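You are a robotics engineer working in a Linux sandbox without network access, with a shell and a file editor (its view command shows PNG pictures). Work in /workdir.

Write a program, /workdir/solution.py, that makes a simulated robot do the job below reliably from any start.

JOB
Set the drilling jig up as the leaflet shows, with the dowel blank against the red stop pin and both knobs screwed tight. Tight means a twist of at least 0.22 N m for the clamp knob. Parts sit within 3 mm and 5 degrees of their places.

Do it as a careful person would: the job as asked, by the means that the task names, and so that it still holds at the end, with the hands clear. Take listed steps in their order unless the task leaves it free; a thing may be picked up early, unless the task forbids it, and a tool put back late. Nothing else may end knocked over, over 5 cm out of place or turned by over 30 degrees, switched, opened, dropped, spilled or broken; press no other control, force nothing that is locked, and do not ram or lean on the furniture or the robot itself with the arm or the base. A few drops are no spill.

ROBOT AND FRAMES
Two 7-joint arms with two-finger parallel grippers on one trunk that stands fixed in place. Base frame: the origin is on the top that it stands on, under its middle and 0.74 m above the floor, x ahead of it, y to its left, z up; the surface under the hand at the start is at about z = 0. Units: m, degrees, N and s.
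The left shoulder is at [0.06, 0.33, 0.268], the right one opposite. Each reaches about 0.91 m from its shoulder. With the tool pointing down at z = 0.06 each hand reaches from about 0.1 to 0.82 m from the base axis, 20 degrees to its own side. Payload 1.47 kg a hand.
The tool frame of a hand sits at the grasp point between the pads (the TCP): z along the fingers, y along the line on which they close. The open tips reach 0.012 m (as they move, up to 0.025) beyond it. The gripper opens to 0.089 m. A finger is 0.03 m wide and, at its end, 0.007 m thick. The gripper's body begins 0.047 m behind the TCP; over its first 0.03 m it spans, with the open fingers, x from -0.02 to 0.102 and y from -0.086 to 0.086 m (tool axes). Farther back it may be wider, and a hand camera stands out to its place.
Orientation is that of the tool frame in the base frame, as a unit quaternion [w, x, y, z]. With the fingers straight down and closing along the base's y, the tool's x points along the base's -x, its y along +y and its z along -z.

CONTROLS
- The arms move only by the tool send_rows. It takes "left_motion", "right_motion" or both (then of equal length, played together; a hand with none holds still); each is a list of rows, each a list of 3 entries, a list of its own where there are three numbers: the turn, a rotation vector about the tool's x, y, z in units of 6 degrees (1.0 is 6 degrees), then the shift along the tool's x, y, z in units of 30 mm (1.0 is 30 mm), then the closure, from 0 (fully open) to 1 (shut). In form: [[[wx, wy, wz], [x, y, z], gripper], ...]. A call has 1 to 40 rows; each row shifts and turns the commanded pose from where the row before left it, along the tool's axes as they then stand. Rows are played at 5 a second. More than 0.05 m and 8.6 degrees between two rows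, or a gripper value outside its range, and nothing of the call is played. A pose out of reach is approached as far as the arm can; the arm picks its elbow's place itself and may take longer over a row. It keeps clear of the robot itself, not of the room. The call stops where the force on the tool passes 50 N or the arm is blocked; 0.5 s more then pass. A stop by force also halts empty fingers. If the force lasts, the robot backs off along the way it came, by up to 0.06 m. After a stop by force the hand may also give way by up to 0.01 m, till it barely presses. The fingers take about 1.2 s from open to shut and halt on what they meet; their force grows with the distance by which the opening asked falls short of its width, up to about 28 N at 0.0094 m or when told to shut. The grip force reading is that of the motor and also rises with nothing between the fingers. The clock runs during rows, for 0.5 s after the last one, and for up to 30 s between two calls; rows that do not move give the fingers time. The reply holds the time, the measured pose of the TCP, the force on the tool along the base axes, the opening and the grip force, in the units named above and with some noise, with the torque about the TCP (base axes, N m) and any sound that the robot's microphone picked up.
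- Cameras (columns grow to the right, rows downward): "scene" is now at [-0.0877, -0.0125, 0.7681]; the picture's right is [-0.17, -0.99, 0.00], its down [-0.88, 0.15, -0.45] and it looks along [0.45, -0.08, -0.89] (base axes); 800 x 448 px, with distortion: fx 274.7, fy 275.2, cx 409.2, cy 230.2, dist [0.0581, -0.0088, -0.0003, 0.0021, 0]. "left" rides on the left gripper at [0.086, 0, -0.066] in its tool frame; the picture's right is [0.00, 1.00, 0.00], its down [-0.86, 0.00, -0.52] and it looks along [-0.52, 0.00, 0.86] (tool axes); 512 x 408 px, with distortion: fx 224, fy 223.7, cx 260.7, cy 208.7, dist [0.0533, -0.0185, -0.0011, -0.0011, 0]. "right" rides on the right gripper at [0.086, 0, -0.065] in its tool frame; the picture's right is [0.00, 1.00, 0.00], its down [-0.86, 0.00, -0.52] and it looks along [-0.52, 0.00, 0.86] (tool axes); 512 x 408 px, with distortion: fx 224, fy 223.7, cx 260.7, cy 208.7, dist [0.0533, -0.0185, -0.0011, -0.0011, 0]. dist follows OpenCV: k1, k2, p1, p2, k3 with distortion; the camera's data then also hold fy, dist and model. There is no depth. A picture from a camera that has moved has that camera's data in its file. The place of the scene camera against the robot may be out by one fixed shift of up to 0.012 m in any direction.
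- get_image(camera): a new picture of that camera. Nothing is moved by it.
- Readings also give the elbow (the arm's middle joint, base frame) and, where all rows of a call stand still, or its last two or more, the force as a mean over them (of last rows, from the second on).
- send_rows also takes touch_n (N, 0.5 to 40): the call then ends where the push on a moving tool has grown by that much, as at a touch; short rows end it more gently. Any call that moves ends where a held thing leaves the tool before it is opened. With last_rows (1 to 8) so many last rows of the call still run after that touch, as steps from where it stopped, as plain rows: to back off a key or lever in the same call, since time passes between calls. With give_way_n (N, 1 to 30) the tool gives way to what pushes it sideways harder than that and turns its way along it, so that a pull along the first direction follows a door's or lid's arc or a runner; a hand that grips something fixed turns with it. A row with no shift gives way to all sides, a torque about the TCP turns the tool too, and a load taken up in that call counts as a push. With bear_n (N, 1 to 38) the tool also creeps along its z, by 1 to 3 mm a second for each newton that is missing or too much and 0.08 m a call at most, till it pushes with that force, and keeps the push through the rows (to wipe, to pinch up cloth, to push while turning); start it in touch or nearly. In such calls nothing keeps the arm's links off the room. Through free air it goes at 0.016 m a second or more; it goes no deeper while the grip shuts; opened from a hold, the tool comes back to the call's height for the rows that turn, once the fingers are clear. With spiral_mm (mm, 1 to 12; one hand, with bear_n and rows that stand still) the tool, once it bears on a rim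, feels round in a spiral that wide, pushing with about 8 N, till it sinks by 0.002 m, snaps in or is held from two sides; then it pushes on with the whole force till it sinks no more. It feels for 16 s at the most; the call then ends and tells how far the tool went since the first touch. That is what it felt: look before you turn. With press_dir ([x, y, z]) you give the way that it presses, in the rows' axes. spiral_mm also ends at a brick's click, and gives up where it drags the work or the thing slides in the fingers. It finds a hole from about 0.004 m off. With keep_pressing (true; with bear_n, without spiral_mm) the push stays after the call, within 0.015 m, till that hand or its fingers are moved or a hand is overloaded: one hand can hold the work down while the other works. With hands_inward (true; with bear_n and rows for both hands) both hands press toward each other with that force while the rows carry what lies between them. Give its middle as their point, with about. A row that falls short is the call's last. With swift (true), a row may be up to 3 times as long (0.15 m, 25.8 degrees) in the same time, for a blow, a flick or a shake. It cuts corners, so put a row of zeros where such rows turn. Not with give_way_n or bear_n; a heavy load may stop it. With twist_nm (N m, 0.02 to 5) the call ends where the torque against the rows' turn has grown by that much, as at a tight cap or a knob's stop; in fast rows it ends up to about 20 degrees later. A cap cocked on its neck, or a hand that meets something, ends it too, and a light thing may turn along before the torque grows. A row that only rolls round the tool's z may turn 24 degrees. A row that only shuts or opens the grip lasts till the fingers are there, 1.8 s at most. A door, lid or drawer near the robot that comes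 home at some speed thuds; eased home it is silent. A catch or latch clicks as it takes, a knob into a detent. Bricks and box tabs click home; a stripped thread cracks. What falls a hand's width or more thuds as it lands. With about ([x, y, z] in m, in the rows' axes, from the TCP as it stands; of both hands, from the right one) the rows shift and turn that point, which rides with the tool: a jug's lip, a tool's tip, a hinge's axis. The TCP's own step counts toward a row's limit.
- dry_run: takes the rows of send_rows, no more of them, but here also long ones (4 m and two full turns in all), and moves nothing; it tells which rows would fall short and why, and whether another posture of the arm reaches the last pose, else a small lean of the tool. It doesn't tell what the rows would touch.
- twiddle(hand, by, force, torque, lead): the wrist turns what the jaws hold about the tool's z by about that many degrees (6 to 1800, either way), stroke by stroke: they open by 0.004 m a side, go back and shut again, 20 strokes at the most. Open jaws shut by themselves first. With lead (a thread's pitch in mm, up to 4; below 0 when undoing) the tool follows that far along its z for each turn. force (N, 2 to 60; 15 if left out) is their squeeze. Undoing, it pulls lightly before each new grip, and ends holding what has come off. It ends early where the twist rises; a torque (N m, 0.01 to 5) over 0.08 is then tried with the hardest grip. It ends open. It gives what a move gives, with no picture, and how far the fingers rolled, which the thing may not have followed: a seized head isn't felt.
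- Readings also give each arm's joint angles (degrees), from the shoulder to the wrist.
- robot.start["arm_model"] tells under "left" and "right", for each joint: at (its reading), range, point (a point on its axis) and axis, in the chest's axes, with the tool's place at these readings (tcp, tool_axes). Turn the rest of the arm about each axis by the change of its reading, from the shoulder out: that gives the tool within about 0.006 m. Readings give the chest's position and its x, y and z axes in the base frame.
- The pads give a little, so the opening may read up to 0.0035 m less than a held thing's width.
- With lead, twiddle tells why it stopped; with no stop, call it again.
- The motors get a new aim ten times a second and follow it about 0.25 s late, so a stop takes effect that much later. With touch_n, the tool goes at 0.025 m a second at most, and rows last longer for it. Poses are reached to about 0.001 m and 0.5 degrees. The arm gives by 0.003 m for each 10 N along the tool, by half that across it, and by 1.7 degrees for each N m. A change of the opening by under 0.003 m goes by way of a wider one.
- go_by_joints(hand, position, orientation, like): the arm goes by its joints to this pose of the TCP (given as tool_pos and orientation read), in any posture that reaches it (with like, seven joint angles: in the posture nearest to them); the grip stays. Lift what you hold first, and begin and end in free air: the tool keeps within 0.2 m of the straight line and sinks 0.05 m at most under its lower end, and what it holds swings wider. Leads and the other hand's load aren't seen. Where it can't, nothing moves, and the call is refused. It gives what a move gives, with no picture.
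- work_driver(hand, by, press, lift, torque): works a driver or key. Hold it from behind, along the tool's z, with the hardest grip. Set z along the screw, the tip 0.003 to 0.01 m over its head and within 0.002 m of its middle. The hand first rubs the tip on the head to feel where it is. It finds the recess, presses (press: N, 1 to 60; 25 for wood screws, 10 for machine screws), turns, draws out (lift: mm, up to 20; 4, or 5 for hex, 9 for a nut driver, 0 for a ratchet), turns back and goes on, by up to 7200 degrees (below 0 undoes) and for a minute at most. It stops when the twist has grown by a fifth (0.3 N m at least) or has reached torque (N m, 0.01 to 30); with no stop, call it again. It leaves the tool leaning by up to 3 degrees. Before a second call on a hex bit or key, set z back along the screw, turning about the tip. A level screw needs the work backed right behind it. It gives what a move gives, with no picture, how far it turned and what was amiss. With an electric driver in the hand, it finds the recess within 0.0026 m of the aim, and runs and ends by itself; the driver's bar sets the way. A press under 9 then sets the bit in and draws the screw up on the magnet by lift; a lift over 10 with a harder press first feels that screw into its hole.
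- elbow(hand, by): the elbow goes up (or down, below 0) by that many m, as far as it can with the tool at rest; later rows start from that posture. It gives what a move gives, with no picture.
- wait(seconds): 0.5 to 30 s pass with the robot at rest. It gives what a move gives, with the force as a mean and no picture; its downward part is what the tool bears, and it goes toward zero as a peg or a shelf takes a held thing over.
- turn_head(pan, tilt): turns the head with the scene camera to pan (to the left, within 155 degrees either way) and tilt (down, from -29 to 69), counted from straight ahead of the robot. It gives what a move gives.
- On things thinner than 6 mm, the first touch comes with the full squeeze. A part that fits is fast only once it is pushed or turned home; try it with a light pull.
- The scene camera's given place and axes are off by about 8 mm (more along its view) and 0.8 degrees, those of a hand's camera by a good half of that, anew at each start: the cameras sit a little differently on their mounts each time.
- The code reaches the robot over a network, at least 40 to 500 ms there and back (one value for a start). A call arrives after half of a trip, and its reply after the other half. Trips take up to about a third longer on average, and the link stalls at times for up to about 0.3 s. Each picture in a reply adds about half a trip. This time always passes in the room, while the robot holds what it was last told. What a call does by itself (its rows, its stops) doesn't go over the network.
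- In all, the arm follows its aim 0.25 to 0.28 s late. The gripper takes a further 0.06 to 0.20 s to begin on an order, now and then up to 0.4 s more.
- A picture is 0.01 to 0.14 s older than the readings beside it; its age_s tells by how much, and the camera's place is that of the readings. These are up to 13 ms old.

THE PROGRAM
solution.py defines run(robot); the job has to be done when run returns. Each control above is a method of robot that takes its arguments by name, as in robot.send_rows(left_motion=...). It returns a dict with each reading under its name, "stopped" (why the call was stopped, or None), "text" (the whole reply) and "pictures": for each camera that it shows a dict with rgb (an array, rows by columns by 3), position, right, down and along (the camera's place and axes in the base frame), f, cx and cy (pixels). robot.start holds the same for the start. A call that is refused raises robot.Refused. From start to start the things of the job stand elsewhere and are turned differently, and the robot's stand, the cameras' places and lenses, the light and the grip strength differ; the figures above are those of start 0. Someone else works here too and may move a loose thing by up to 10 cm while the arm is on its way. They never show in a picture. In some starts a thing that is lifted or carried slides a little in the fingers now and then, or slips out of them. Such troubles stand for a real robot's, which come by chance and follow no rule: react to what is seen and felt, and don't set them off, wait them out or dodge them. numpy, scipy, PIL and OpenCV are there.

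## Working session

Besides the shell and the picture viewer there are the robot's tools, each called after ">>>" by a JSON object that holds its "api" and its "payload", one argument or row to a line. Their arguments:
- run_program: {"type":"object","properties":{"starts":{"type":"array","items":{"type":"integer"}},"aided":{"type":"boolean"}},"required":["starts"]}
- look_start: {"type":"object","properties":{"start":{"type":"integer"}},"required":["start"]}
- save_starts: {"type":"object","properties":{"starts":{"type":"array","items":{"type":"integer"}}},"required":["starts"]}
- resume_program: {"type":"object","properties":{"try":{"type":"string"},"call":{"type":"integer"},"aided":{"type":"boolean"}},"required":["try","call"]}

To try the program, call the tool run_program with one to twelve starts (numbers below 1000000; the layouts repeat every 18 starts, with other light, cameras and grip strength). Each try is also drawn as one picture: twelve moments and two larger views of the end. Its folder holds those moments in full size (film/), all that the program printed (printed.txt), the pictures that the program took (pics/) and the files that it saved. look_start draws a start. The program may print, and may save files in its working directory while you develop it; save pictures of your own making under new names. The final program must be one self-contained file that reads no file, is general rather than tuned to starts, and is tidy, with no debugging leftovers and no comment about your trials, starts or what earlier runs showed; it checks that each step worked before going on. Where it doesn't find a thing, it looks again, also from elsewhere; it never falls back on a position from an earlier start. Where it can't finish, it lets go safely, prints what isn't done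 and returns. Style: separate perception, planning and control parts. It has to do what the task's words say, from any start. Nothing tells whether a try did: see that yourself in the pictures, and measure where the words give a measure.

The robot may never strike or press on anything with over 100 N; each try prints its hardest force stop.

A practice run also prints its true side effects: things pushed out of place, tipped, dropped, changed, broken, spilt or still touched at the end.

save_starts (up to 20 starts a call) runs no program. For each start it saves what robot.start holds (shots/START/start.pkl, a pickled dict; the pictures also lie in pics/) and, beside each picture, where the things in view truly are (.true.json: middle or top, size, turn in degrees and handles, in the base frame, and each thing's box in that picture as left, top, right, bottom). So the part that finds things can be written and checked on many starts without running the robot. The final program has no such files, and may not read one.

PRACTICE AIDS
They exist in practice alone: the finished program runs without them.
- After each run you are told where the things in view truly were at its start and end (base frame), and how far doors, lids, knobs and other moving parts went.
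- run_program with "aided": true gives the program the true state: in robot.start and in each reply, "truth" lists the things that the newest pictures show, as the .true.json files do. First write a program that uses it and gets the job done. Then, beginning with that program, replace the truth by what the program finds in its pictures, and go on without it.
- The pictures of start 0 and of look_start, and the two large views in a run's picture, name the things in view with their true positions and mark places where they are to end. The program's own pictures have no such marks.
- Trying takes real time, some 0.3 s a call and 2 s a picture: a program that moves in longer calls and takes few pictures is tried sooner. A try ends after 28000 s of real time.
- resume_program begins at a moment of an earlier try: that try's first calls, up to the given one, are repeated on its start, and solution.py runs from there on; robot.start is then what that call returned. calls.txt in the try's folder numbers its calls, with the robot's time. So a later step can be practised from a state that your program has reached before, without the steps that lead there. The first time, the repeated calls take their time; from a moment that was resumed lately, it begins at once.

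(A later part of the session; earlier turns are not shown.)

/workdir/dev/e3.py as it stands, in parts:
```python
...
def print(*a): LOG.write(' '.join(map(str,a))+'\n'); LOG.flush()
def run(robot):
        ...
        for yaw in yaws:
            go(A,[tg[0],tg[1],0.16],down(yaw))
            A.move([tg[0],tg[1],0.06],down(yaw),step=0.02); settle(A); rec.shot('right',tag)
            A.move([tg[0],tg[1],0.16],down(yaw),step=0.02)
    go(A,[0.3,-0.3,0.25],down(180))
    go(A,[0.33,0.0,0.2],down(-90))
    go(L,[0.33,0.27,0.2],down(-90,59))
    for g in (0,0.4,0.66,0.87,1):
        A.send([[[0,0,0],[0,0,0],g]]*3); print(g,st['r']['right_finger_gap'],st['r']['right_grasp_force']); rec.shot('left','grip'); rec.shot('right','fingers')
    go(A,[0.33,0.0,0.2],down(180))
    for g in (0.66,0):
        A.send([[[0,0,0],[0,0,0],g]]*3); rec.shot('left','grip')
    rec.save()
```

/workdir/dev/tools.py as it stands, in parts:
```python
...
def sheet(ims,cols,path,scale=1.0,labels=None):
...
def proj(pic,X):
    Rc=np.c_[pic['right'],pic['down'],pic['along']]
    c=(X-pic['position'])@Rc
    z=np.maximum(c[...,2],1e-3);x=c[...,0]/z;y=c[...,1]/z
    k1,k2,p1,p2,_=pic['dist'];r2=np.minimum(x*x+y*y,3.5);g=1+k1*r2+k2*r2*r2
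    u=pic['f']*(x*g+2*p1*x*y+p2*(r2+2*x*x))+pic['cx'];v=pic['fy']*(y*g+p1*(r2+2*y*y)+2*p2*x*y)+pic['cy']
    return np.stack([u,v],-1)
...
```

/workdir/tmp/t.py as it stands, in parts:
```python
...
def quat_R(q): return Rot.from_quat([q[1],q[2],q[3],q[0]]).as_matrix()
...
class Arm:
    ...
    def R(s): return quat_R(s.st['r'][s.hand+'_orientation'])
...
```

```bash
cd /workdir; python3 -c "
import sys;sys.path.insert(0,'dev')
from tools import *
V=pickle.load(open('runs/004_start8/views.pkl','rb'))
print([(i,v['tag']) for i,v in enumerate(V)][10:])
def crop(i,X,h=60):
    u,v=proj(V[i],np.array(X)).astype(int); im=np.pad(V[i]['rgb'],((h,h),(h,h),(0,0))); u=np.clip(u,0,511);v=np.clip(v,0,407); return im[v:v+2*h,u:u+2*h]
L=[(11,[0.451,-0.383,0.03]),(12,[0.451,-0.383,0.03]),(13,[0.451,-0.383,0.03]),(14,[0.419,-0.448,0.009]),(15,[0.419,-0.448,0.009]),(16,[0.419,-0.448,0.009]),(18,[0.224,-0.219,0.016]),(19,[0.224,-0.219,0.016]),(19,[0.164,-0.222,0.004]),(20,[0.177,-0.403,0.015]),(22,[0.177,-0.403,0.015]),(7,[0.34,-0.02,0.02])]
sheet([crop(*l) for l in L],4,'tmp/a.png',3,labels=[l[0] for l in L])
idx=[24,28,32,34,35,25,29,31,33]
sheet([V[i]['rgb'] for i in idx],3,'tmp/b.png',labels=idx)
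"
```

```text
[(10, 'base'), (11, 'pin'), (12, 'pin'), (13, 'pin'), (14, 'knob'), (15, 'knob'), (16, 'knob'), (17, 'bush'), (18, 'bush'), (19, 'bush'), (20, 'washer'), (21, 'washer'), (22, 'cradle'), (23, 'cradle'), (24, 'grip'), (25, 'fingers'), (26, 'grip'), (27, 'fingers'), (28, 'grip'), (29, 'fingers'), (30, 'grip'), (31, 'fingers'), (32, 'grip'), (33, 'fingers'), (34, 'grip'), (35, 'grip')]
```

View /workdir/tmp/a.png

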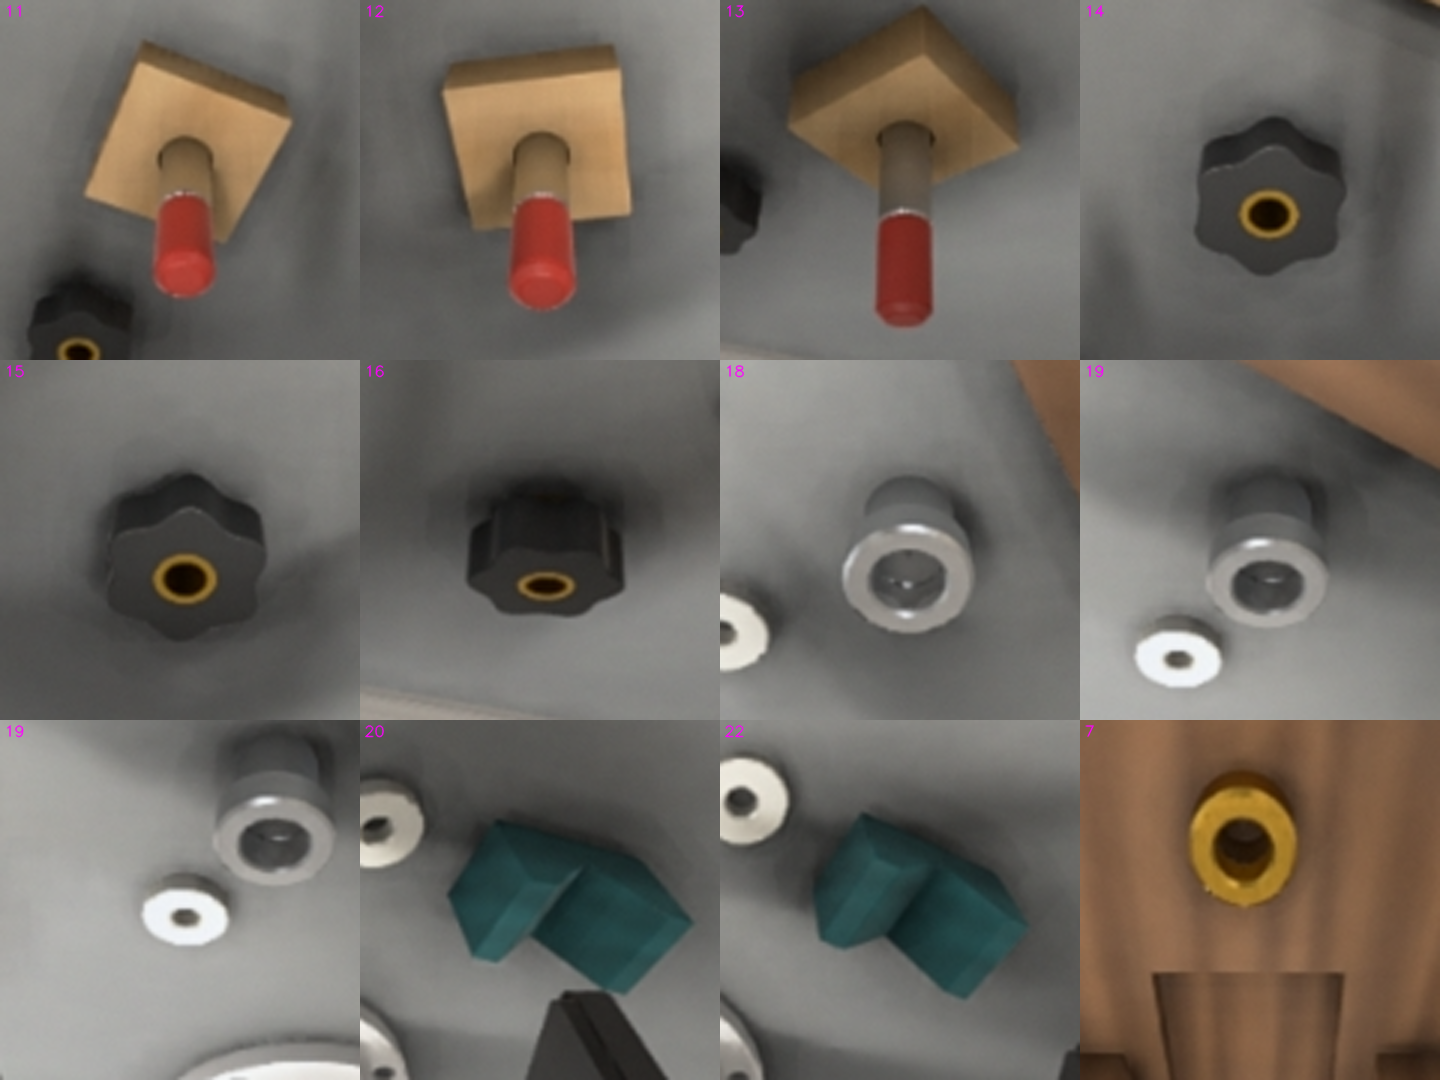

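View /workdir/tmp/b.png

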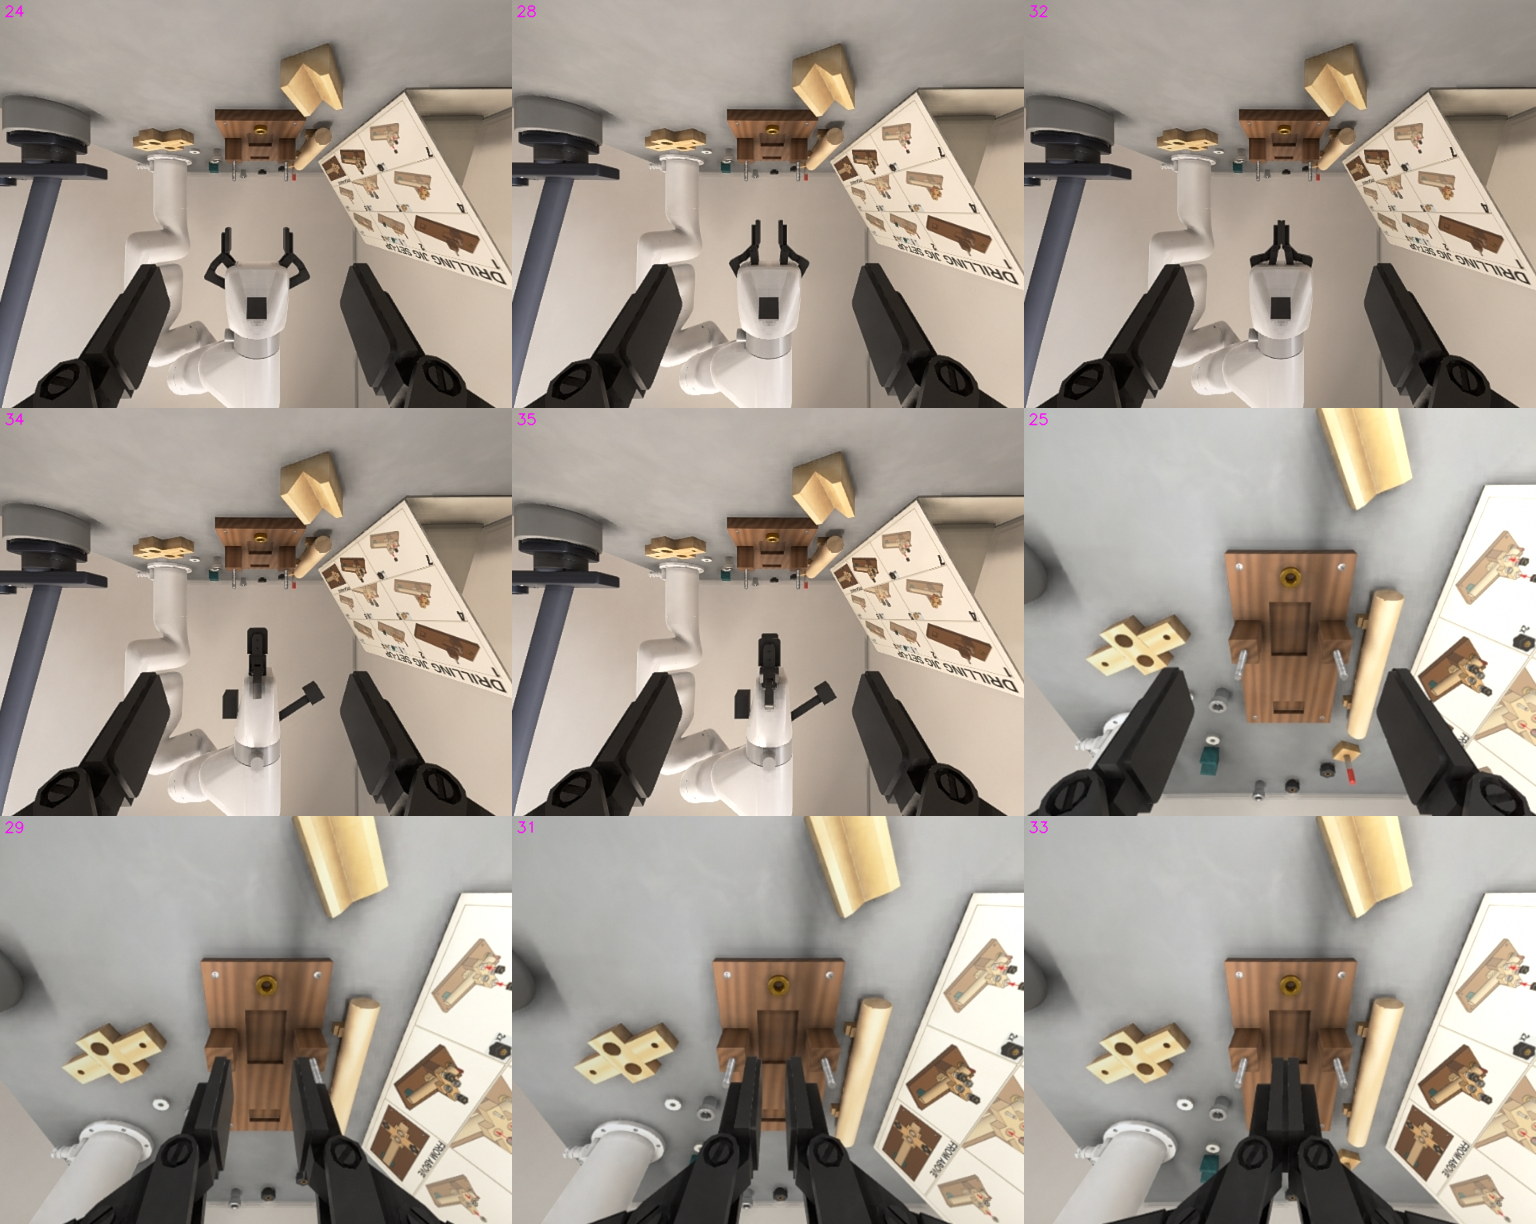

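```bash
cd /workdir; cat >> dev/tools.py <<'EOF'
def plane(pic,o,eu,ev,u0,u1,v0,v1,res,grid=0.01,lab=2,gain=1.0):
    us=np.arange(u0,u1,res);vs=np.arange(v1,v0,-res)
    X=np.array(o)+us[None,:,None]*np.array(eu)+vs[:,None,None]*np.array(ev)
    uv=proj(pic,X).astype(np.float32)
    im=cv2.remap(pic['rgb'],uv[...,0],uv[...,1],cv2.INTER_CUBIC)
    im=(255*(im/255.)**gain).astype(np.uint8)
    for k in range(int(np.ceil(v0/grid)),int(v1/grid)+1):
        r=int(round((v1-k*grid)/res));im[r:r+1,::3]=(0,80,255)
        if k%lab==0: cv2.putText(im,f'{k*grid*1000:.0f}',(0,r+4),0,0.4,(255,0,0),1)
    for k in range(int(np.ceil(u0/grid)),int(u1/grid)+1):
        c=int(round((k*grid-u0)/res));im[::3,c:c+1]=(0,80,255)
        if k%lab==0: cv2.putText(im,f'{k*grid*1000:.0f}',(c-8,10),0,0.4,(255,0,0),1)
    return im
EOF
python3 -c "
import sys;sys.path.insert(0,'dev')
from tools import *
V=pickle.load(open('runs/004_start8/views.pkl','rb'))
ims=[plane(V[i],[0.33,0,0.2],[1,0,0],[0,0,1],-0.11,0.12,-0.04,0.27,0.0006,gain=0.6) for i in (24,26,28,34)]
sheet(ims,4,'tmp/a.png')
W=pickle.load(open('runs/003_start12/views.pkl','rb'))
a=np.radians(-4);eu=[np.cos(a),np.sin(a),0];ev=[-np.sin(a),np.cos(a),0]
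ims=[plane(V[1],[0.34,-0.13,0.018],[0,-1,0],[1,0,0],-0.17,0.17,-0.1,0.1,0.0004),plane(W[5],[0.186,0.214,0.022],np.array(ev),-np.array(eu),-0.085,0.085,-0.06,0.06,0.00025),
 plane(V[7],[0.34,-0.075,0.0],[1,0,0],[0,0,1],-0.1,0.1,-0.01,0.14,0.0003),plane(W[3],np.array([0.346,0.218,0])-0.042*np.array(eu),ev,[0,0,1],-0.04,0.04,-0.01,0.04,0.00013)]
sheet(ims,2,'tmp/b.png',scale=0.9)
"
```

```text
(no output)
```

View /workdir/tmp/a.png

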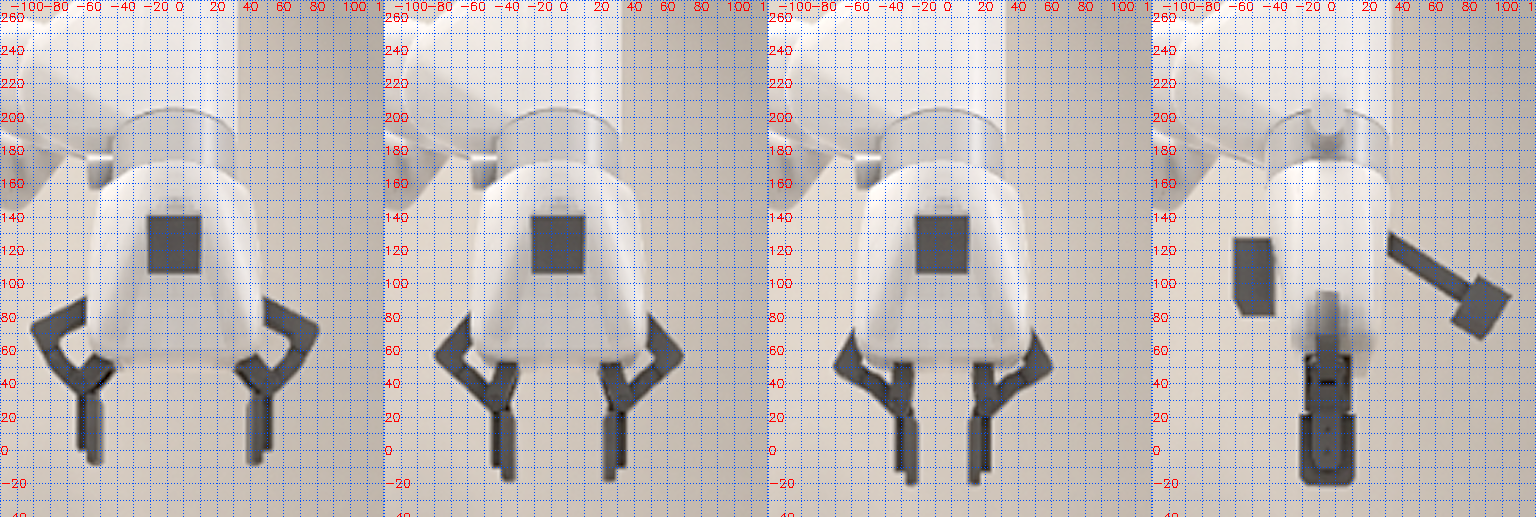

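View /workdir/tmp/b.png

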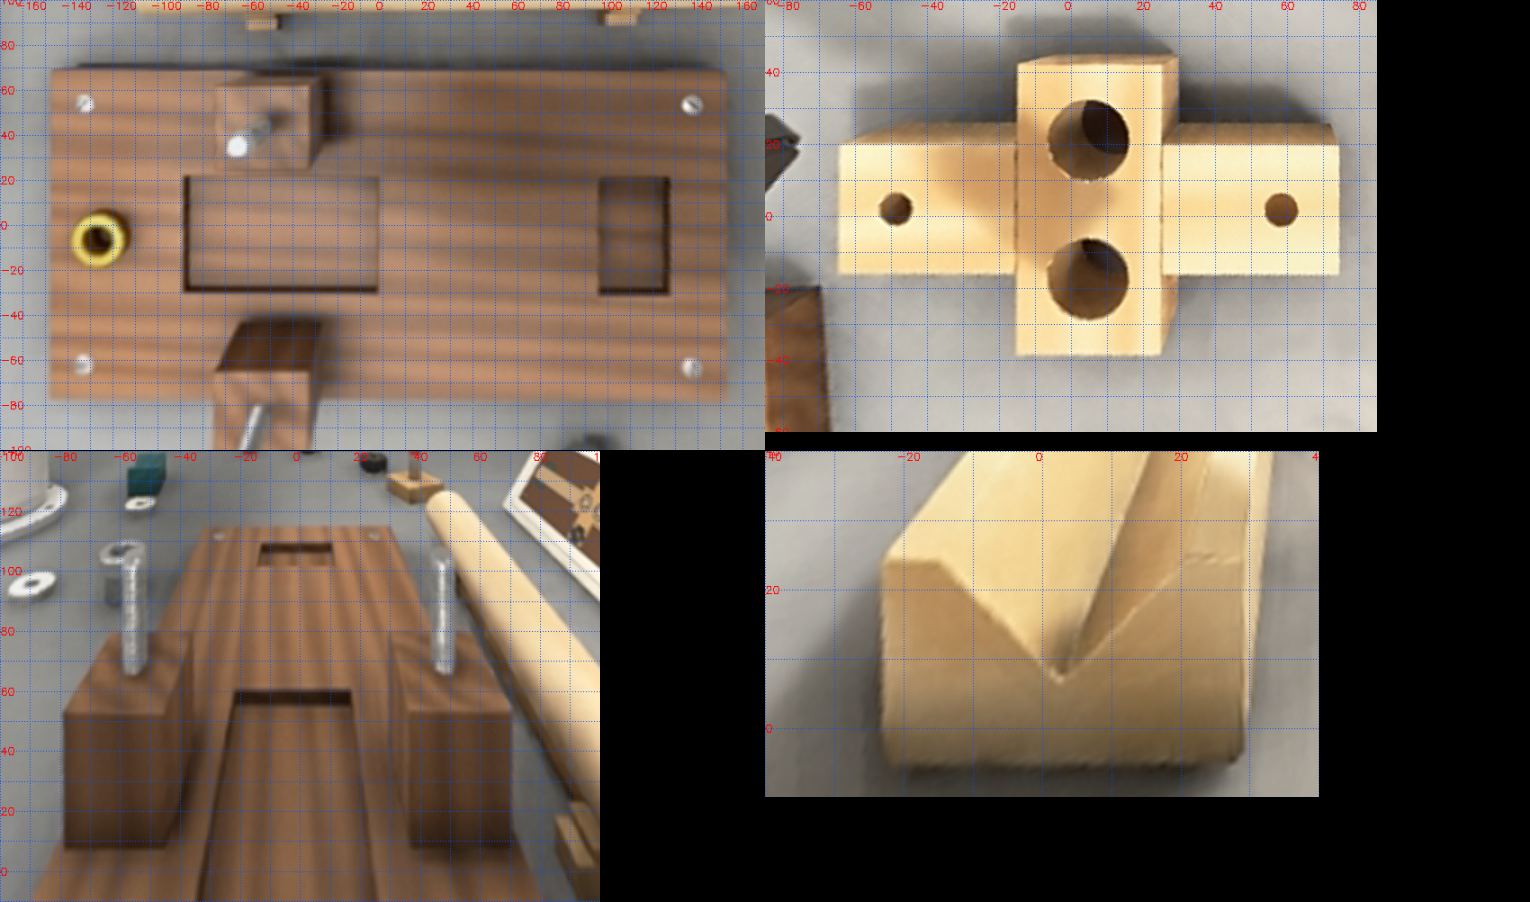

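```bash
cd /workdir; cat dev/lib0.py dev/kin0.py > tmp/t.py; cat >> tmp/t.py <<'EOF'
np.set_printoptions(precision=2,suppress=True,linewidth=160)
for f,h in [('runs/004_start8/views.pkl','right'),('runs/003_start12/views.pkl','right'),('runs/003_start12/views.pkl','left')]:
    V=[v for v in pickle.load(open(f,'rb')) if v['cam']==h][:20]
    Rs=[np.c_[v['right'],v['down'],v['along']] for v in V]
    Ms=Rot.from_matrix([quat_R(v['read'][h+'_orientation']).T@R for v,R in zip(V,Rs)]);M=Ms.mean()
    print(M.as_matrix().T*1000,np.degrees((M.inv()*Ms).magnitude()).max())
    A=np.vstack([np.c_[R@M.as_matrix().T,np.eye(3)] for R in Rs]);b=np.concatenate([v['position']-v['read'][h+'_tool_pos'] for v in V])*1000
    x=np.linalg.lstsq(A,b,rcond=None)[0];print(x,np.std(A@x-b),np.abs(A@x-b).max())
EOF
python3 tmp/t.py
```

```text
[[   0.33 1000.      0.49]
 [-855.83    0.54 -517.26]
 [-517.26   -0.24  855.83]] 0.15031940360721377
[ 86.41   0.   -66.16   0.52  -0.82   0.55] 0.16693945365724763 0.4687423888803366
[[   1.75 1000.     -0.77]
 [-855.51    1.09 -517.78]
 [-517.78    1.57  855.51]] 0.147350505307992
[ 86.44  -0.06 -66.17  -0.53   1.32   0.68] 0.1598909429728378 0.3831986858428813
[[   1.41 1000.     -1.25]
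 [-856.21    0.56 -516.63]
 [-516.62    1.8   856.21]] 0.12128546039286792
[ 86.41   0.02 -65.74  -0.3    1.31   0.59] 0.11322910635470357 0.27491969458800725
```

```bash
cd /workdir; cat dev/lib0.py dev/kin0.py > tmp/t.py; cat >> tmp/t.py <<'EOF'
from scipy.optimize import least_squares
np.set_printoptions(precision=3,suppress=True,linewidth=160)
for f,h in [('runs/004_start8/views.pkl','right'),('runs/003_start12/views.pkl','right'),('runs/003_start12/views.pkl','left')]:
    V=[v for v in pickle.load(open(f,'rb')) if v['cam']==h][:20]
    Rs=Rot.from_matrix([np.c_[v['right'],v['down'],v['along']] for v in V])
    Rt=Rot.from_matrix([quat_R(v['read'][h+'_orientation']) for v in V]);M=(Rt.inv()*Rs).mean()
    fn=lambda x:np.degrees(((Rot.from_rotvec(x[:3])*Rt*M*Rot.from_rotvec(x[3:])).inv()*Rs).as_rotvec()).ravel()
    s=least_squares(fn,np.zeros(6));print(np.degrees(s.x),np.std(fn(np.zeros(6))),np.std(s.fun),(M*Rot.from_rotvec(s.x[3:])).as_matrix().T*1000)
EOF
python3 tmp/t.py
```

```text
[-0.044  0.027 -0.01   0.02   0.018  0.004] 0.050119128148608375 0.04275538235665391 [[   0.43  1000.       0.185]
 [-856.003    0.463 -516.97 ]
 [-516.97     0.064  856.003]]
[ 0.027 -0.011  0.116  0.023 -0.073  0.089] 0.04545215596154004 0.04400756282410552 [[  -0.249 1000.      -0.491]
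 [-855.717   -0.467 -517.444]
 [-517.444    0.291  855.717]]
[ 0.09  -0.014  0.188 -0.049 -0.157  0.116] 0.04190905407165259 0.02770100674891209 [[  -1.75   999.998    0.055]
 [-855.767   -1.469 -517.359]
 [-517.358   -0.952  855.768]]
```

```bash
cd /workdir; mkdir -p src; cat > src/a_head.py <<'EOF'
"""Sets the drilling jig up as its leaflet shows and screws both clamp knobs tight.

Geometry:    frames, and the shapes of the kit's parts.
Perception:  finds the jig, the loose parts and the room in the hands' pictures, by fitting the shapes' edges.
Planning:    arm postures, grasps and paths that keep clear of the room.
Control:     guarded moves of one hand.
The job:     the leaflet's steps, each one checked before the next begins.

Units are metres, radians and newtons. A pose is a 4 x 4 matrix in the robot's base frame unless stated.
"""
import itertools
from dataclasses import dataclass, field

import cv2
import numpy as np
from scipy import ndimage
from scipy.spatial.transform import Rotation

MM = 0.001
DEG = np.pi / 180
UP = np.array([0.0, 0.0, 1.0])


# ======================================================================================================================
# Geometry
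# ======================================================================================================================

def wrap(angle, period=2 * np.pi):
    return (angle + period / 2) % period - period / 2


def rot_y(angle):
    c, s = np.cos(angle), np.sin(angle)
    o = np.zeros_like(c)
    return np.stack([c, o, s, o, o + 1, o, -s, o, c], -1).reshape(np.shape(angle) + (3, 3))


def rot_z(angle):
    c, s = np.cos(angle), np.sin(angle)
    o = np.zeros_like(c)
    return np.stack([c, -s, o, s, c, o, o, o, o + 1], -1).reshape(np.shape(angle) + (3, 3))


def pose(position=(0, 0, 0), rotation=None):
    result = np.eye(4)
    result[:3, 3] = position
    if rotation is not None:
        result[:3, :3] = rotation
    return result


def upright(x=0.0, y=0.0, z=0.0, yaw=0.0):
    return pose((x, y, z), rot_z(yaw))


def hanging(position, yaw):
    """The tool with its fingers straight down and its x axis (the camera's side) heading along yaw."""
    return pose(position, rot_z(yaw) @ np.diag([1.0, -1.0, -1.0]))


def nudge(values):
    """The pose for a shift and a rotation vector."""
    return pose(values[:3], Rotation.from_rotvec(values[3:]).as_matrix())


def inverse(frame):
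    return pose(-frame[:3, :3].T @ frame[:3, 3], frame[:3, :3].T)


def shifted(frame, shift):
    return pose(frame[:3, 3] + shift, frame[:3, :3])


def carry(frame, points):
    return np.asarray(points) @ frame[:3, :3].T + frame[:3, 3]


def yaw_of(frame):
    return np.arctan2(frame[1, 0], frame[0, 0])


def tilt_of(frame):
    return np.arccos(np.clip(frame[2, 2], -1, 1))


def separation(first, second):
    """The distance and the angle between two poses."""
    return (np.linalg.norm(first[:3, 3] - second[:3, 3]),
            Rotation.from_matrix(first[:3, :3].T @ second[:3, :3]).magnitude())


def circle(radius, count):
    angles = np.arange(count) * 2 * np.pi / count
    return np.reshape(radius, (-1, 1)) * np.c_[np.cos(angles), np.sin(angles)]


def rectangle(x0, x1, y0, y1):
    return np.array([[x0, y0], [x1, y0], [x1, y1], [x0, y1]], float)


def at_height(outline, z):
    return np.c_[outline, np.full(len(outline), z)]

EOF
cat > src/b_shape.py <<'EOF'

class Shape:
    """A rigid thing as the edges that show in a picture and the convex solids that hide them. Built in millimetres."""

    def __init__(self, spacing=3.0):
        self.spacing = spacing
        self.points = np.zeros((0, 3))
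        self.tangents = np.zeros((0, 3))
        self.rods = []
        self.solids = []
        self.corners = np.zeros((0, 3))

    def _add(self, points, tangents):
        self.points = np.vstack([self.points, points * MM])
        self.tangents = np.vstack([self.tangents, tangents / np.linalg.norm(tangents, axis=1, keepdims=True)])

    def _along(self, start, end):
        length = np.linalg.norm(np.subtract(end, start))
        margin = min(1.5 / length, 0.4)
        share = np.linspace(margin, 1 - margin, max(2, round(length / self.spacing)))
        return start + share[:, None] * np.subtract(end, start)

    def line(self, start, end):
        points = self._along(start, end)
        self._add(points, np.tile(np.subtract(end, start), (len(points), 1)))

    def loop(self, corners):
        for start, end in zip(corners, np.roll(corners, -1, 0)):
            self.line(start, end)

    def curve(self, points):
        self._add(points, np.roll(points, -1, 0) - np.roll(points, 1, 0))

    def ring(self, x, y, z, radius, count=28):
        self.curve(at_height(circle(radius, count) + (x, y), z))

    def solid(self, near, far):
        """The convex prism between two like polygons."""
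        corners = np.vstack([near, far]) * MM
        axis = far[0] - near[0]
        normals = np.vstack([np.cross(np.roll(near, -1, 0) - near, axis), axis, -axis])
        normals /= np.linalg.norm(normals, axis=1, keepdims=True)
        anchors = np.vstack([near, far[:1], near[:1]]) * MM
        normals *= np.sign(np.sum(normals * (anchors - corners.mean(0)), 1))[:, None]
        self.solids.append((normals, np.sum(normals * anchors, 1)))
        self.corners = np.vstack([self.corners, corners])

    def block(self, outline, z0, z1):
        self.solid(at_height(outline, z0), at_height(outline, z1))

    def prism(self, near, far):
        """The edges of the prism between two like polygons, but for those of the near one."""
        self.loop(far)
        for start, end in zip(near, far):
            self.line(start, end)

    def rod(self, start, end, radius):
        """A round bar, whose outline depends on where it is seen from."""
        axis = np.subtract(end, start) / np.linalg.norm(np.subtract(end, start))
        across = np.cross(axis, (0, 1, 0))
        section = circle(radius, 16) @ np.array([across, np.cross(axis, across)])
        self.solid(start + section, end + section)
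        self.rods.append((self._along(start, end) * MM, axis, radius * MM))

    def edges(self, eye):
        """Points on the edges and outlines that face the eye, and their directions."""
        points, tangents = [self.points], [self.tangents]
        for centres, axis, radius in self.rods:
            toward = eye - centres[0] - axis * ((eye - centres[0]) @ axis)
            reach = max(np.linalg.norm(toward), 1.01 * radius)
            for side in (1, -1):
                sideways = side * np.sqrt(reach ** 2 - radius ** 2) * np.cross(axis, toward)
                points.append(centres + radius * (radius * toward + sideways) / reach ** 2)
                tangents.append(np.tile(axis, (len(centres), 1)))
        points, tangents = np.vstack(points), np.vstack(tangents)
        seen = ~self.hides(points, eye, -0.2 * MM)
        return points[seen], tangents[seen]

    def hides(self, points, eye, growth):
        """Which points lie in or behind the solids, grown by a margin."""
        hidden = np.zeros(len(points), bool)
        for normals, offsets in self.solids:
            closing = (eye - points) @ normals.T
            closing[np.abs(closing) < 1e-12] = 1e-12
            share = (offsets + growth - points @ normals.T) / closing
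            hidden |= np.where(closing < 0, share, 0).max(1) < np.where(closing > 0, share, 1).min(1)
        return hidden

EOF
cat > src/d_view.py <<'EOF'

# ======================================================================================================================
# Perception
# ======================================================================================================================

class Camera:
    """A lens, and where it sits on its tool."""

    def __init__(self, picture, tool):
        self.focal = np.array([picture["f"], picture.get("fy", picture["f"])])
        self.centre = np.array([picture["cx"], picture["cy"]])
        self.distortion = np.array(picture.get("dist", np.zeros(5)), float)
        axes = np.c_[picture["right"], picture["down"], picture["along"]]
        self.mount = inverse(tool) @ pose(picture["position"], Rotation.from_matrix(axes).as_matrix())

    def project(self, points):
        """The pixels of points in the camera's frame; those behind it land far outside the picture."""
        flat = points[..., :2] / np.maximum(points[..., 2:], 1e-4)
        x, y = flat[..., 0], flat[..., 1]
        k1, k2, p1, p2, k3 = self.distortion
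        r2 = np.minimum(x * x + y * y, 3.5)
        gain = 1 + r2 * (k1 + r2 * (k2 + r2 * k3))
        bent = np.stack([x * gain + 2 * p1 * x * y + p2 * (r2 + 2 * x * x),
                         y * gain + p1 * (r2 + 2 * y * y) + 2 * p2 * x * y], -1)
        return np.where(points[..., 2:] > 1e-4, np.clip(bent * self.focal + self.centre, -9e3, 9e3), -9e3)


class View:
    """One picture, with the pose of the tool that took it and the shapes that may block its sight."""

    def __init__(self, rgb, camera, tool, blockers=()):
        self.rgb = np.asarray(rgb, np.float32)
        self.smooth = cv2.GaussianBlur(self.rgb, (0, 0), 0.7)
        self.camera, self.tool, self.blockers = camera, tool, list(blockers)

    @property
    def eye(self):
        return self.tool @ self.camera.mount

    def pixels(self, points):
        return self.camera.project(carry(inverse(self.eye), points))

    def shows(self, points, blockers=()):
        """Which points are inside the picture and not blocked."""
        pixels = self.pixels(points)
        seen = np.all((pixels > 3) & (pixels < np.array(self.rgb.shape[1::-1]) - 4), 1)
        for shape, frame in [*self.blockers, *blockers]:
            back = inverse(frame)
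            seen[seen] = ~shape.hides(carry(back, points[seen]), carry(back, self.eye[:3, 3]), 1 * MM)
        return seen

    def edges(self, shape, frame, blockers=()):
        """The shape's edge points in sight (in its own frame), their pixels and the edges' normals in the picture."""
        points, tangents = shape.edges(carry(inverse(frame), self.eye[:3, 3]))
        seen = self.shows(carry(frame, points), blockers)
        points, tangents = points[seen], tangents[seen]
        pixels = self.pixels(carry(frame, points))
        steps = self.pixels(carry(frame, points + 0.1 * MM * tangents)) - pixels
        normals = steps[:, ::-1] * (1, -1) / (np.linalg.norm(steps, axis=1, keepdims=True) + 1e-12)
        return points, pixels, normals

    def contrast(self, pixels, normals):
        """The change of colour across edges, for each pixel, relative to the brightness there."""
        first, second = sample(self.smooth, pixels - 0.6 * normals), sample(self.smooth, pixels + 0.6 * normals)
        return np.linalg.norm(second - first, axis=-1) / 1.2

    def nearest_edges(self, pixels, normals, reach):
        """How far along each normal the picture's best edge within reach lies, and how distinct it is (0 to 1)."""
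        step = 0.25 if reach < 5 else 0.5
        offsets = np.arange(-reach - step, reach + 1.5 * step, step)
        spots = pixels[:, None] + offsets[:, None] * normals[:, None]
        profile = self.contrast(spots, normals[:, None])
        inner = profile[:, 1:-1]
        peaks = (inner >= profile[:, :-2]) & (inner > profile[:, 2:])
        merit = np.sqrt(inner) * peaks * np.exp(-(offsets[1:-1] / reach) ** 2)
        rows, best = np.arange(len(pixels)), merit.argmax(1) + 1
        before, top, after = profile[rows, best - 1], profile[rows, best], profile[rows, best + 1]
        fine = np.clip((after - before) / np.maximum(4 * top - 2 * before - 2 * after, 1e-6), -0.5, 0.5)
        distinct = top ** 2 / (top ** 2 + EDGE_CONTRAST ** 2) * (merit.max(1) > 0)
        return offsets[best] + step * fine, distinct


EDGE_CONTRAST = 6.0


def sample(image, pixels):
    """The image's values at pixels with fractions."""
    flat = np.reshape(pixels, (-1, 2)).astype(np.float32)
    padded = np.zeros((len(flat) // 1024 + 1, 1024, 2), np.float32)
    padded.reshape(-1, 2)[:len(flat)] = flat
    values = cv2.remap(image, padded, None, cv2.INTER_CUBIC, borderMode=cv2.BORDER_REPLICATE)
    return values.reshape((-1,) + image.shape[2:])[:len(flat)].reshape(np.shape(pixels)[:-1] + image.shape[2:])

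EOF
cat > dev/shapes_p.py <<'EOF'
def base_shape(P):
    s=Shape(5)
    pl=rectangle(-P['L'],P['L'],-P['W'],P['W']);s.prism(at_height(pl,0),at_height(pl,P['H']));s.block(pl,0,P['H'])
    s.loop(at_height(rectangle(P['b']-P['bl'],P['b']+P['bl'],-P['bw'],P['bw']),P['H']))
    s.loop(at_height(rectangle(P['c']-P['cl'],P['c']+P['cl'],-P['cw'],P['cw']),P['H']))
    for sx in(1,-1):
        for sy in(1,-1): s.ring(sx*P['sx'],sy*P['sy'],P['sz'],P['sr'],12)
        po=rectangle(P['p']-P['pl'],P['p']+P['pl'],sx*P['py']-P['pw'],sx*P['py']+P['pw'])
        s.prism(at_height(po,P['H']),at_height(po,P['ph']));s.block(po,P['H'],P['ph'])
        s.rod((P['t'],sx*P['ty'],P['ph']),(P['t'],sx*P['ty'],P['th']-0.5),P['tr']);s.ring(P['t'],sx*P['ty'],P['th'],P['tr2'],12)
    s.ring(P['k'],0,P['kh'],P['kr']);s.ring(P['k'],0,P['kh'],P['ki'],20);s.block(circle(P['kr'],16)+(P['k'],0),P['H'],P['kh'])
    return s
BASE_P=dict(L=150,W=72.5,H=16,b=-46,bl=43,bw=26,c=110,cl=16,cw=26,sx=135,sy=57.5,sz=16.5,sr=4,p=-46,pl=18,py=53,pw=16,ph=66,t=-46,ty=53,th=106,tr=4,tr2=3.8,k=-125,kh=22,kr=11,ki=6.5)
def vee_shape(P):
    s=Shape(3)
    prof=np.array([[-P['w'],0],[P['w'],0],[P['w'],P['h']],[P['v'],P['h']],[0,P['g']],[-P['v'],P['h']],[-P['w'],P['h']]])
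    end=lambda x,pr:np.c_[np.full(len(pr),x),pr]
    s.prism(end(-P['l'],prof),end(P['l'],prof));s.loop(end(-P['l'],prof))
    half=np.array([[-2,0],[P['w'],0],[P['w'],P['h']],[P['v'],P['h']],[-2,P['g']-2]])
    for sg in(1,-1): s.solid(end(-P['l'],half*(sg,1)),end(P['l'],half*(sg,1)))
    return s
BACKER_P=dict(l=42,w=25,h=29,v=17.5,g=11.5)
CRADLE_P=dict(l=15,w=25,h=29,v=17.5,g=11.5)
def bridge_shape(P):
    s=Shape(3);a,b,c,d=P['a'],P['b'],P['c'],P['d']
    o=np.array([[a,-b],[a,b],[c,b],[c,d],[-c,d],[-c,b],[-a,b],[-a,-b],[-c,-b],[-c,-d],[c,-d],[c,-b]])
    s.prism(at_height(o,0),at_height(o,P['h']));s.block(rectangle(-a,a,-b,b),0,P['h']);s.block(rectangle(-c,c,-d,d),0,P['h'])
    for sg in(1,-1): s.ring(sg*P['hx'],0,P['h'],P['hr']);s.ring(0,sg*P['sy'],P['h'],P['sr'],16)
    return s
BRIDGE_P=dict(a=40,b=20,c=18,d=69,h=22,hx=19.5,hr=11,sy=53,sr=4.5)
def knob_shape(P):
    s=Shape(3);a=np.arange(48)*2*np.pi/48
    o=circle(P['r0']+P['r1']*np.cos(6*a)+P['r2']*np.cos(12*a),48)
    s.curve(at_height(o,P['h']));s.ring(0,0,P['h2'],P['ro'],20);s.ring(0,0,P['h2'],P['ri'],16)
    return s
KNOB_P=dict(r0=15.3,r1=1.4,r2=0.1,h=18,h2=18,ro=6.3,ri=4.2)
def bush_shape(P):
    s=Shape(3);s.ring(0,0,P['h']-P['e'],P['R'],36);s.ring(0,0,P['h'],P['ri']);s.rod((0,0,P['n']),(0,0,P['h']-P['e']),P['R']);s.rod((0,0,0),(0,0,P['n']),P['r']);s.ring(0,0,P['n'],P['R'])
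    return s
BUSH_P=dict(h=31,e=0.5,R=14,ri=8.5,n=21,r=10.7)
def washer_shape(P):
    s=Shape(3);s.ring(0,0,P['h'],P['R'],36);s.ring(0,0,P['h'],P['r'],20);return s
WASHER_P=dict(h=8,R=13,r=4.6)
def pin_shape(P):
    s=Shape(2);s.rod((0,0,P['a']),(0,0,P['h']-1),P['R']);s.rod((0,0,13),(0,0,P['a']),P['r']);s.ring(0,0,P['h']-1,P['R'],20);s.ring(0,0,P['a'],P['R'],20);return s
PIN_P=dict(a=36,h=58,R=6,r=6)
EOF
cat > dev/calib.py <<'EOF'
import sys;sys.path.insert(0,'dev')
from tools import sheet,pickle
for f in ['src/a_head.py','src/b_shape.py','src/d_view.py','dev/shapes_p.py']: exec(open(f).read())
from scipy.optimize import least_squares
np.set_printoptions(precision=2,suppress=True,linewidth=160)
def tool_of(r,h):
    q=r[h+'_orientation'];return pose(r[h+'_tool_pos'],Rotation.from_quat(q[1:]+q[:1]).as_matrix())
def fingers(gap):
    s=Shape();g=gap*500;tip=25-13*(gap/0.089)**2
    for sg in(1,-1):
        s.block(rectangle(-16,16,*sorted((sg*g,sg*(g+14)))),tip-50,tip);s.block(rectangle(-16,16,*sorted((sg*(g-10),sg*(g+45)))),-90,tip-45)
    return s
def load(path,h):
    V=pickle.load(open(path,'rb'));first=[v for v in V if v['cam']==h][0];cam=Camera(first,tool_of(first['read'],h))
    return cam,{i:View(v['rgb'],cam,tool_of(v['read'],h),[(fingers(v['read'][h+'_finger_gap']),tool_of(v['read'],h))]) for i,v in enumerate(V) if v['cam']==h}
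def overlay(v,shape,frame,h=None,scale=3,blockers=()):
    pts,px,n=v.edges(shape,frame,blockers)
    lo=np.maximum(px.min(0)-12,0).astype(int);hi=(px.max(0)+12).astype(int)
    im=v.rgb[lo[1]:hi[1],lo[0]:hi[0]].astype(np.uint8)
    if h: scale=h/max(im.shape[:2])
    im=cv2.resize(im,None,fx=scale,fy=scale,interpolation=cv2.INTER_CUBIC)
    for p in (px-lo+0.5)*scale-0.5: cv2.circle(im,tuple((p*16).astype(int)),16,(0,255,0),-1,cv2.LINE_AA,4)
    return im
def bundle(items,fn,P,free,poses,cams=(),reaches=(12,8,5,3,2,1.5,1.5),intr=False,quiet=False):
    """items: (view, pose index); poses: list of [x,y,z,yaw] (z fixed)"""
    P=dict(P);poses=np.array(poses,float);m0=[c.mount.copy() for c in cams];i0=[(c.focal.copy(),c.centre.copy()) for c in cams]
    nc=9 if intr else 6
    x=np.r_[[P[k] for k in free],np.zeros(3*len(poses)+nc*len(cams))];x0=x.copy();nf=len(free)
    def unpack(x):
        Q=dict(P);Q.update(zip(free,x[:nf]))
        fr=[upright(p[0]+d[0]*MM,p[1]+d[1]*MM,p[2],p[3]+d[2]*DEG) for p,d in zip(poses,x[nf:nf+3*len(poses)].reshape(-1,3))]
        for c,m,i,d in zip(cams,m0,i0,x[nf+3*len(poses):].reshape(-1,nc)):
            c.mount=m@nudge(np.r_[d[:3]*MM,d[3:6]*DEG])
            if intr: c.focal=i[0]+d[6];c.centre=i[1]+d[7:]
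        return Q,fr
    counts=[];pos=[0];rec=[True]
    def along(self,start,end):
        L=np.linalg.norm(np.subtract(end,start))
        if rec[0]: counts.append(max(2,round(L/self.spacing)))
        n=counts[pos[0]];pos[0]+=1;m=min(1.5/L,0.4)
        return start+np.linspace(m,1-m,n)[:,None]*np.subtract(end,start)
    old=Shape._along;Shape._along=along;fn(P);rec[0]=False
    def mk(Q): pos[0]=0;return fn(Q)
    def allpts(s,v,f):
        so=s.solids;s.solids=[];r=s.edges(carry(inverse(f),v.eye[:3,3]));s.solids=so;return r
    for k,reach in enumerate(reaches):
        Q,fr=unpack(x);s=mk(Q);obs=[]
        for v,j in items:
            pts,px,n=v.edges(s,fr[j]);A=allpts(s,v,fr[j])[0]
            idx=np.array([np.argmin(np.abs(A-p).sum(1)) for p in pts],int)
            off,w=v.nearest_edges(px,n,reach);obs.append((idx,px+off[:,None]*n,n,w))
        stiff=np.r_[np.full(nf,300 if reach>5 else 0.3),np.full(len(x)-nf,0.03)]
        def res(x):
            Q,fr=unpack(x);s=mk(Q)
            return np.concatenate([np.sum((v.pixels(carry(fr[j],allpts(s,v,fr[j])[0][idx]))-t)*n,1)*w for (v,j),(idx,t,n,w) in zip(items,obs)]+[(x-x0)*stiff])
        sol=least_squares(res,x,loss='cauchy',f_scale=reach/5,max_nfev=8,diff_step=None,x_scale=1.0);x=sol.x
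    Q,fr=unpack(x);Shape._along=old
    r=sol.fun[:-len(x)];w=np.concatenate([o[3] for o in obs])
    if not quiet:
        print('median |r|',np.median(np.abs(r[w>0.5])).round(3),'good',np.mean((w>0.5)&(np.abs(r)<0.7)).round(2),{k:round(float(Q[k]),2) for k in free})
        print(' poses',[(np.r_[f[:3,3]*1000,yaw_of(f)/DEG]).round(1).tolist() for f in fr],'cams',x[nf+3*len(poses):])
    return Q,fr
EOF
cat > dev/c1.py <<'EOF'
exec(open('dev/calib.py').read())
c8,V8=load('runs/004_start8/views.pkl','right')
cr,VR=load('runs/003_start12/views.pkl','right');cl,VL=load('runs/003_start12/views.pkl','left')
items=[(V8[i],0) for i in range(1,11)]+[(VR[i],1) for i in range(12,20)]+[(VL[i],1) for i in range(8,12)]
Q,fr=bundle(items,base_shape,BASE_P,list(BASE_P),[[0.337,-0.13,0,-np.pi/2],[0.297,-0.03,0,-np.pi/2]],[c8,cr,cl],reaches=(16,12,8,6,5,4,3,2,1.5,1.5))
pickle.dump((Q,fr,c8.mount,cr.mount,cl.mount),open('tmp/c1.pkl','wb'))
sheet([overlay(V8[i],base_shape(Q),fr[0],h=760) for i in (2,7)]+[overlay(VR[i],base_shape(Q),fr[1],h=760) for i in (15,17)],2,'tmp/a.png')
EOF
time python3 dev/c1.py
```

```text
median |r| 0.28 good 0.65 {'L': 147.06, 'W': 71.45, 'H': 18.29, 'b': -46.27, 'bl': 42.71, 'bw': 25.62, 'c': 107.15, 'cl': 15.6, 'cw': 25.61, 'sx': 131.3, 'sy': 56.32, 'sz': 16.55, 'sr': 84.75, 'p': -46.25, 'pl': 17.67, 'py': 52.82, 'pw': 15.69, 'ph': 61.22, 't': -46.15, 'ty': 52.81, 'th': 100.92, 'tr': 3.88, 'tr2': 2.97, 'k': -124.05, 'kh': 22.55, 'kr': 8.09, 'ki': 6.55}
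 poses [[335.0, -129.9, 0.0, -89.9], [292.3, -23.2, 0.0, -90.2]] cams [-0.23 -0.19  5.92  0.26 -0.24 -0.28  4.02  2.19 -1.44  0.38 -0.75 -0.36  4.15 -2.29 -0.46 -0.15 -0.25  0.1 ]
real	0m31.231s
user	0m40.693s
sys	0m0.533s
```

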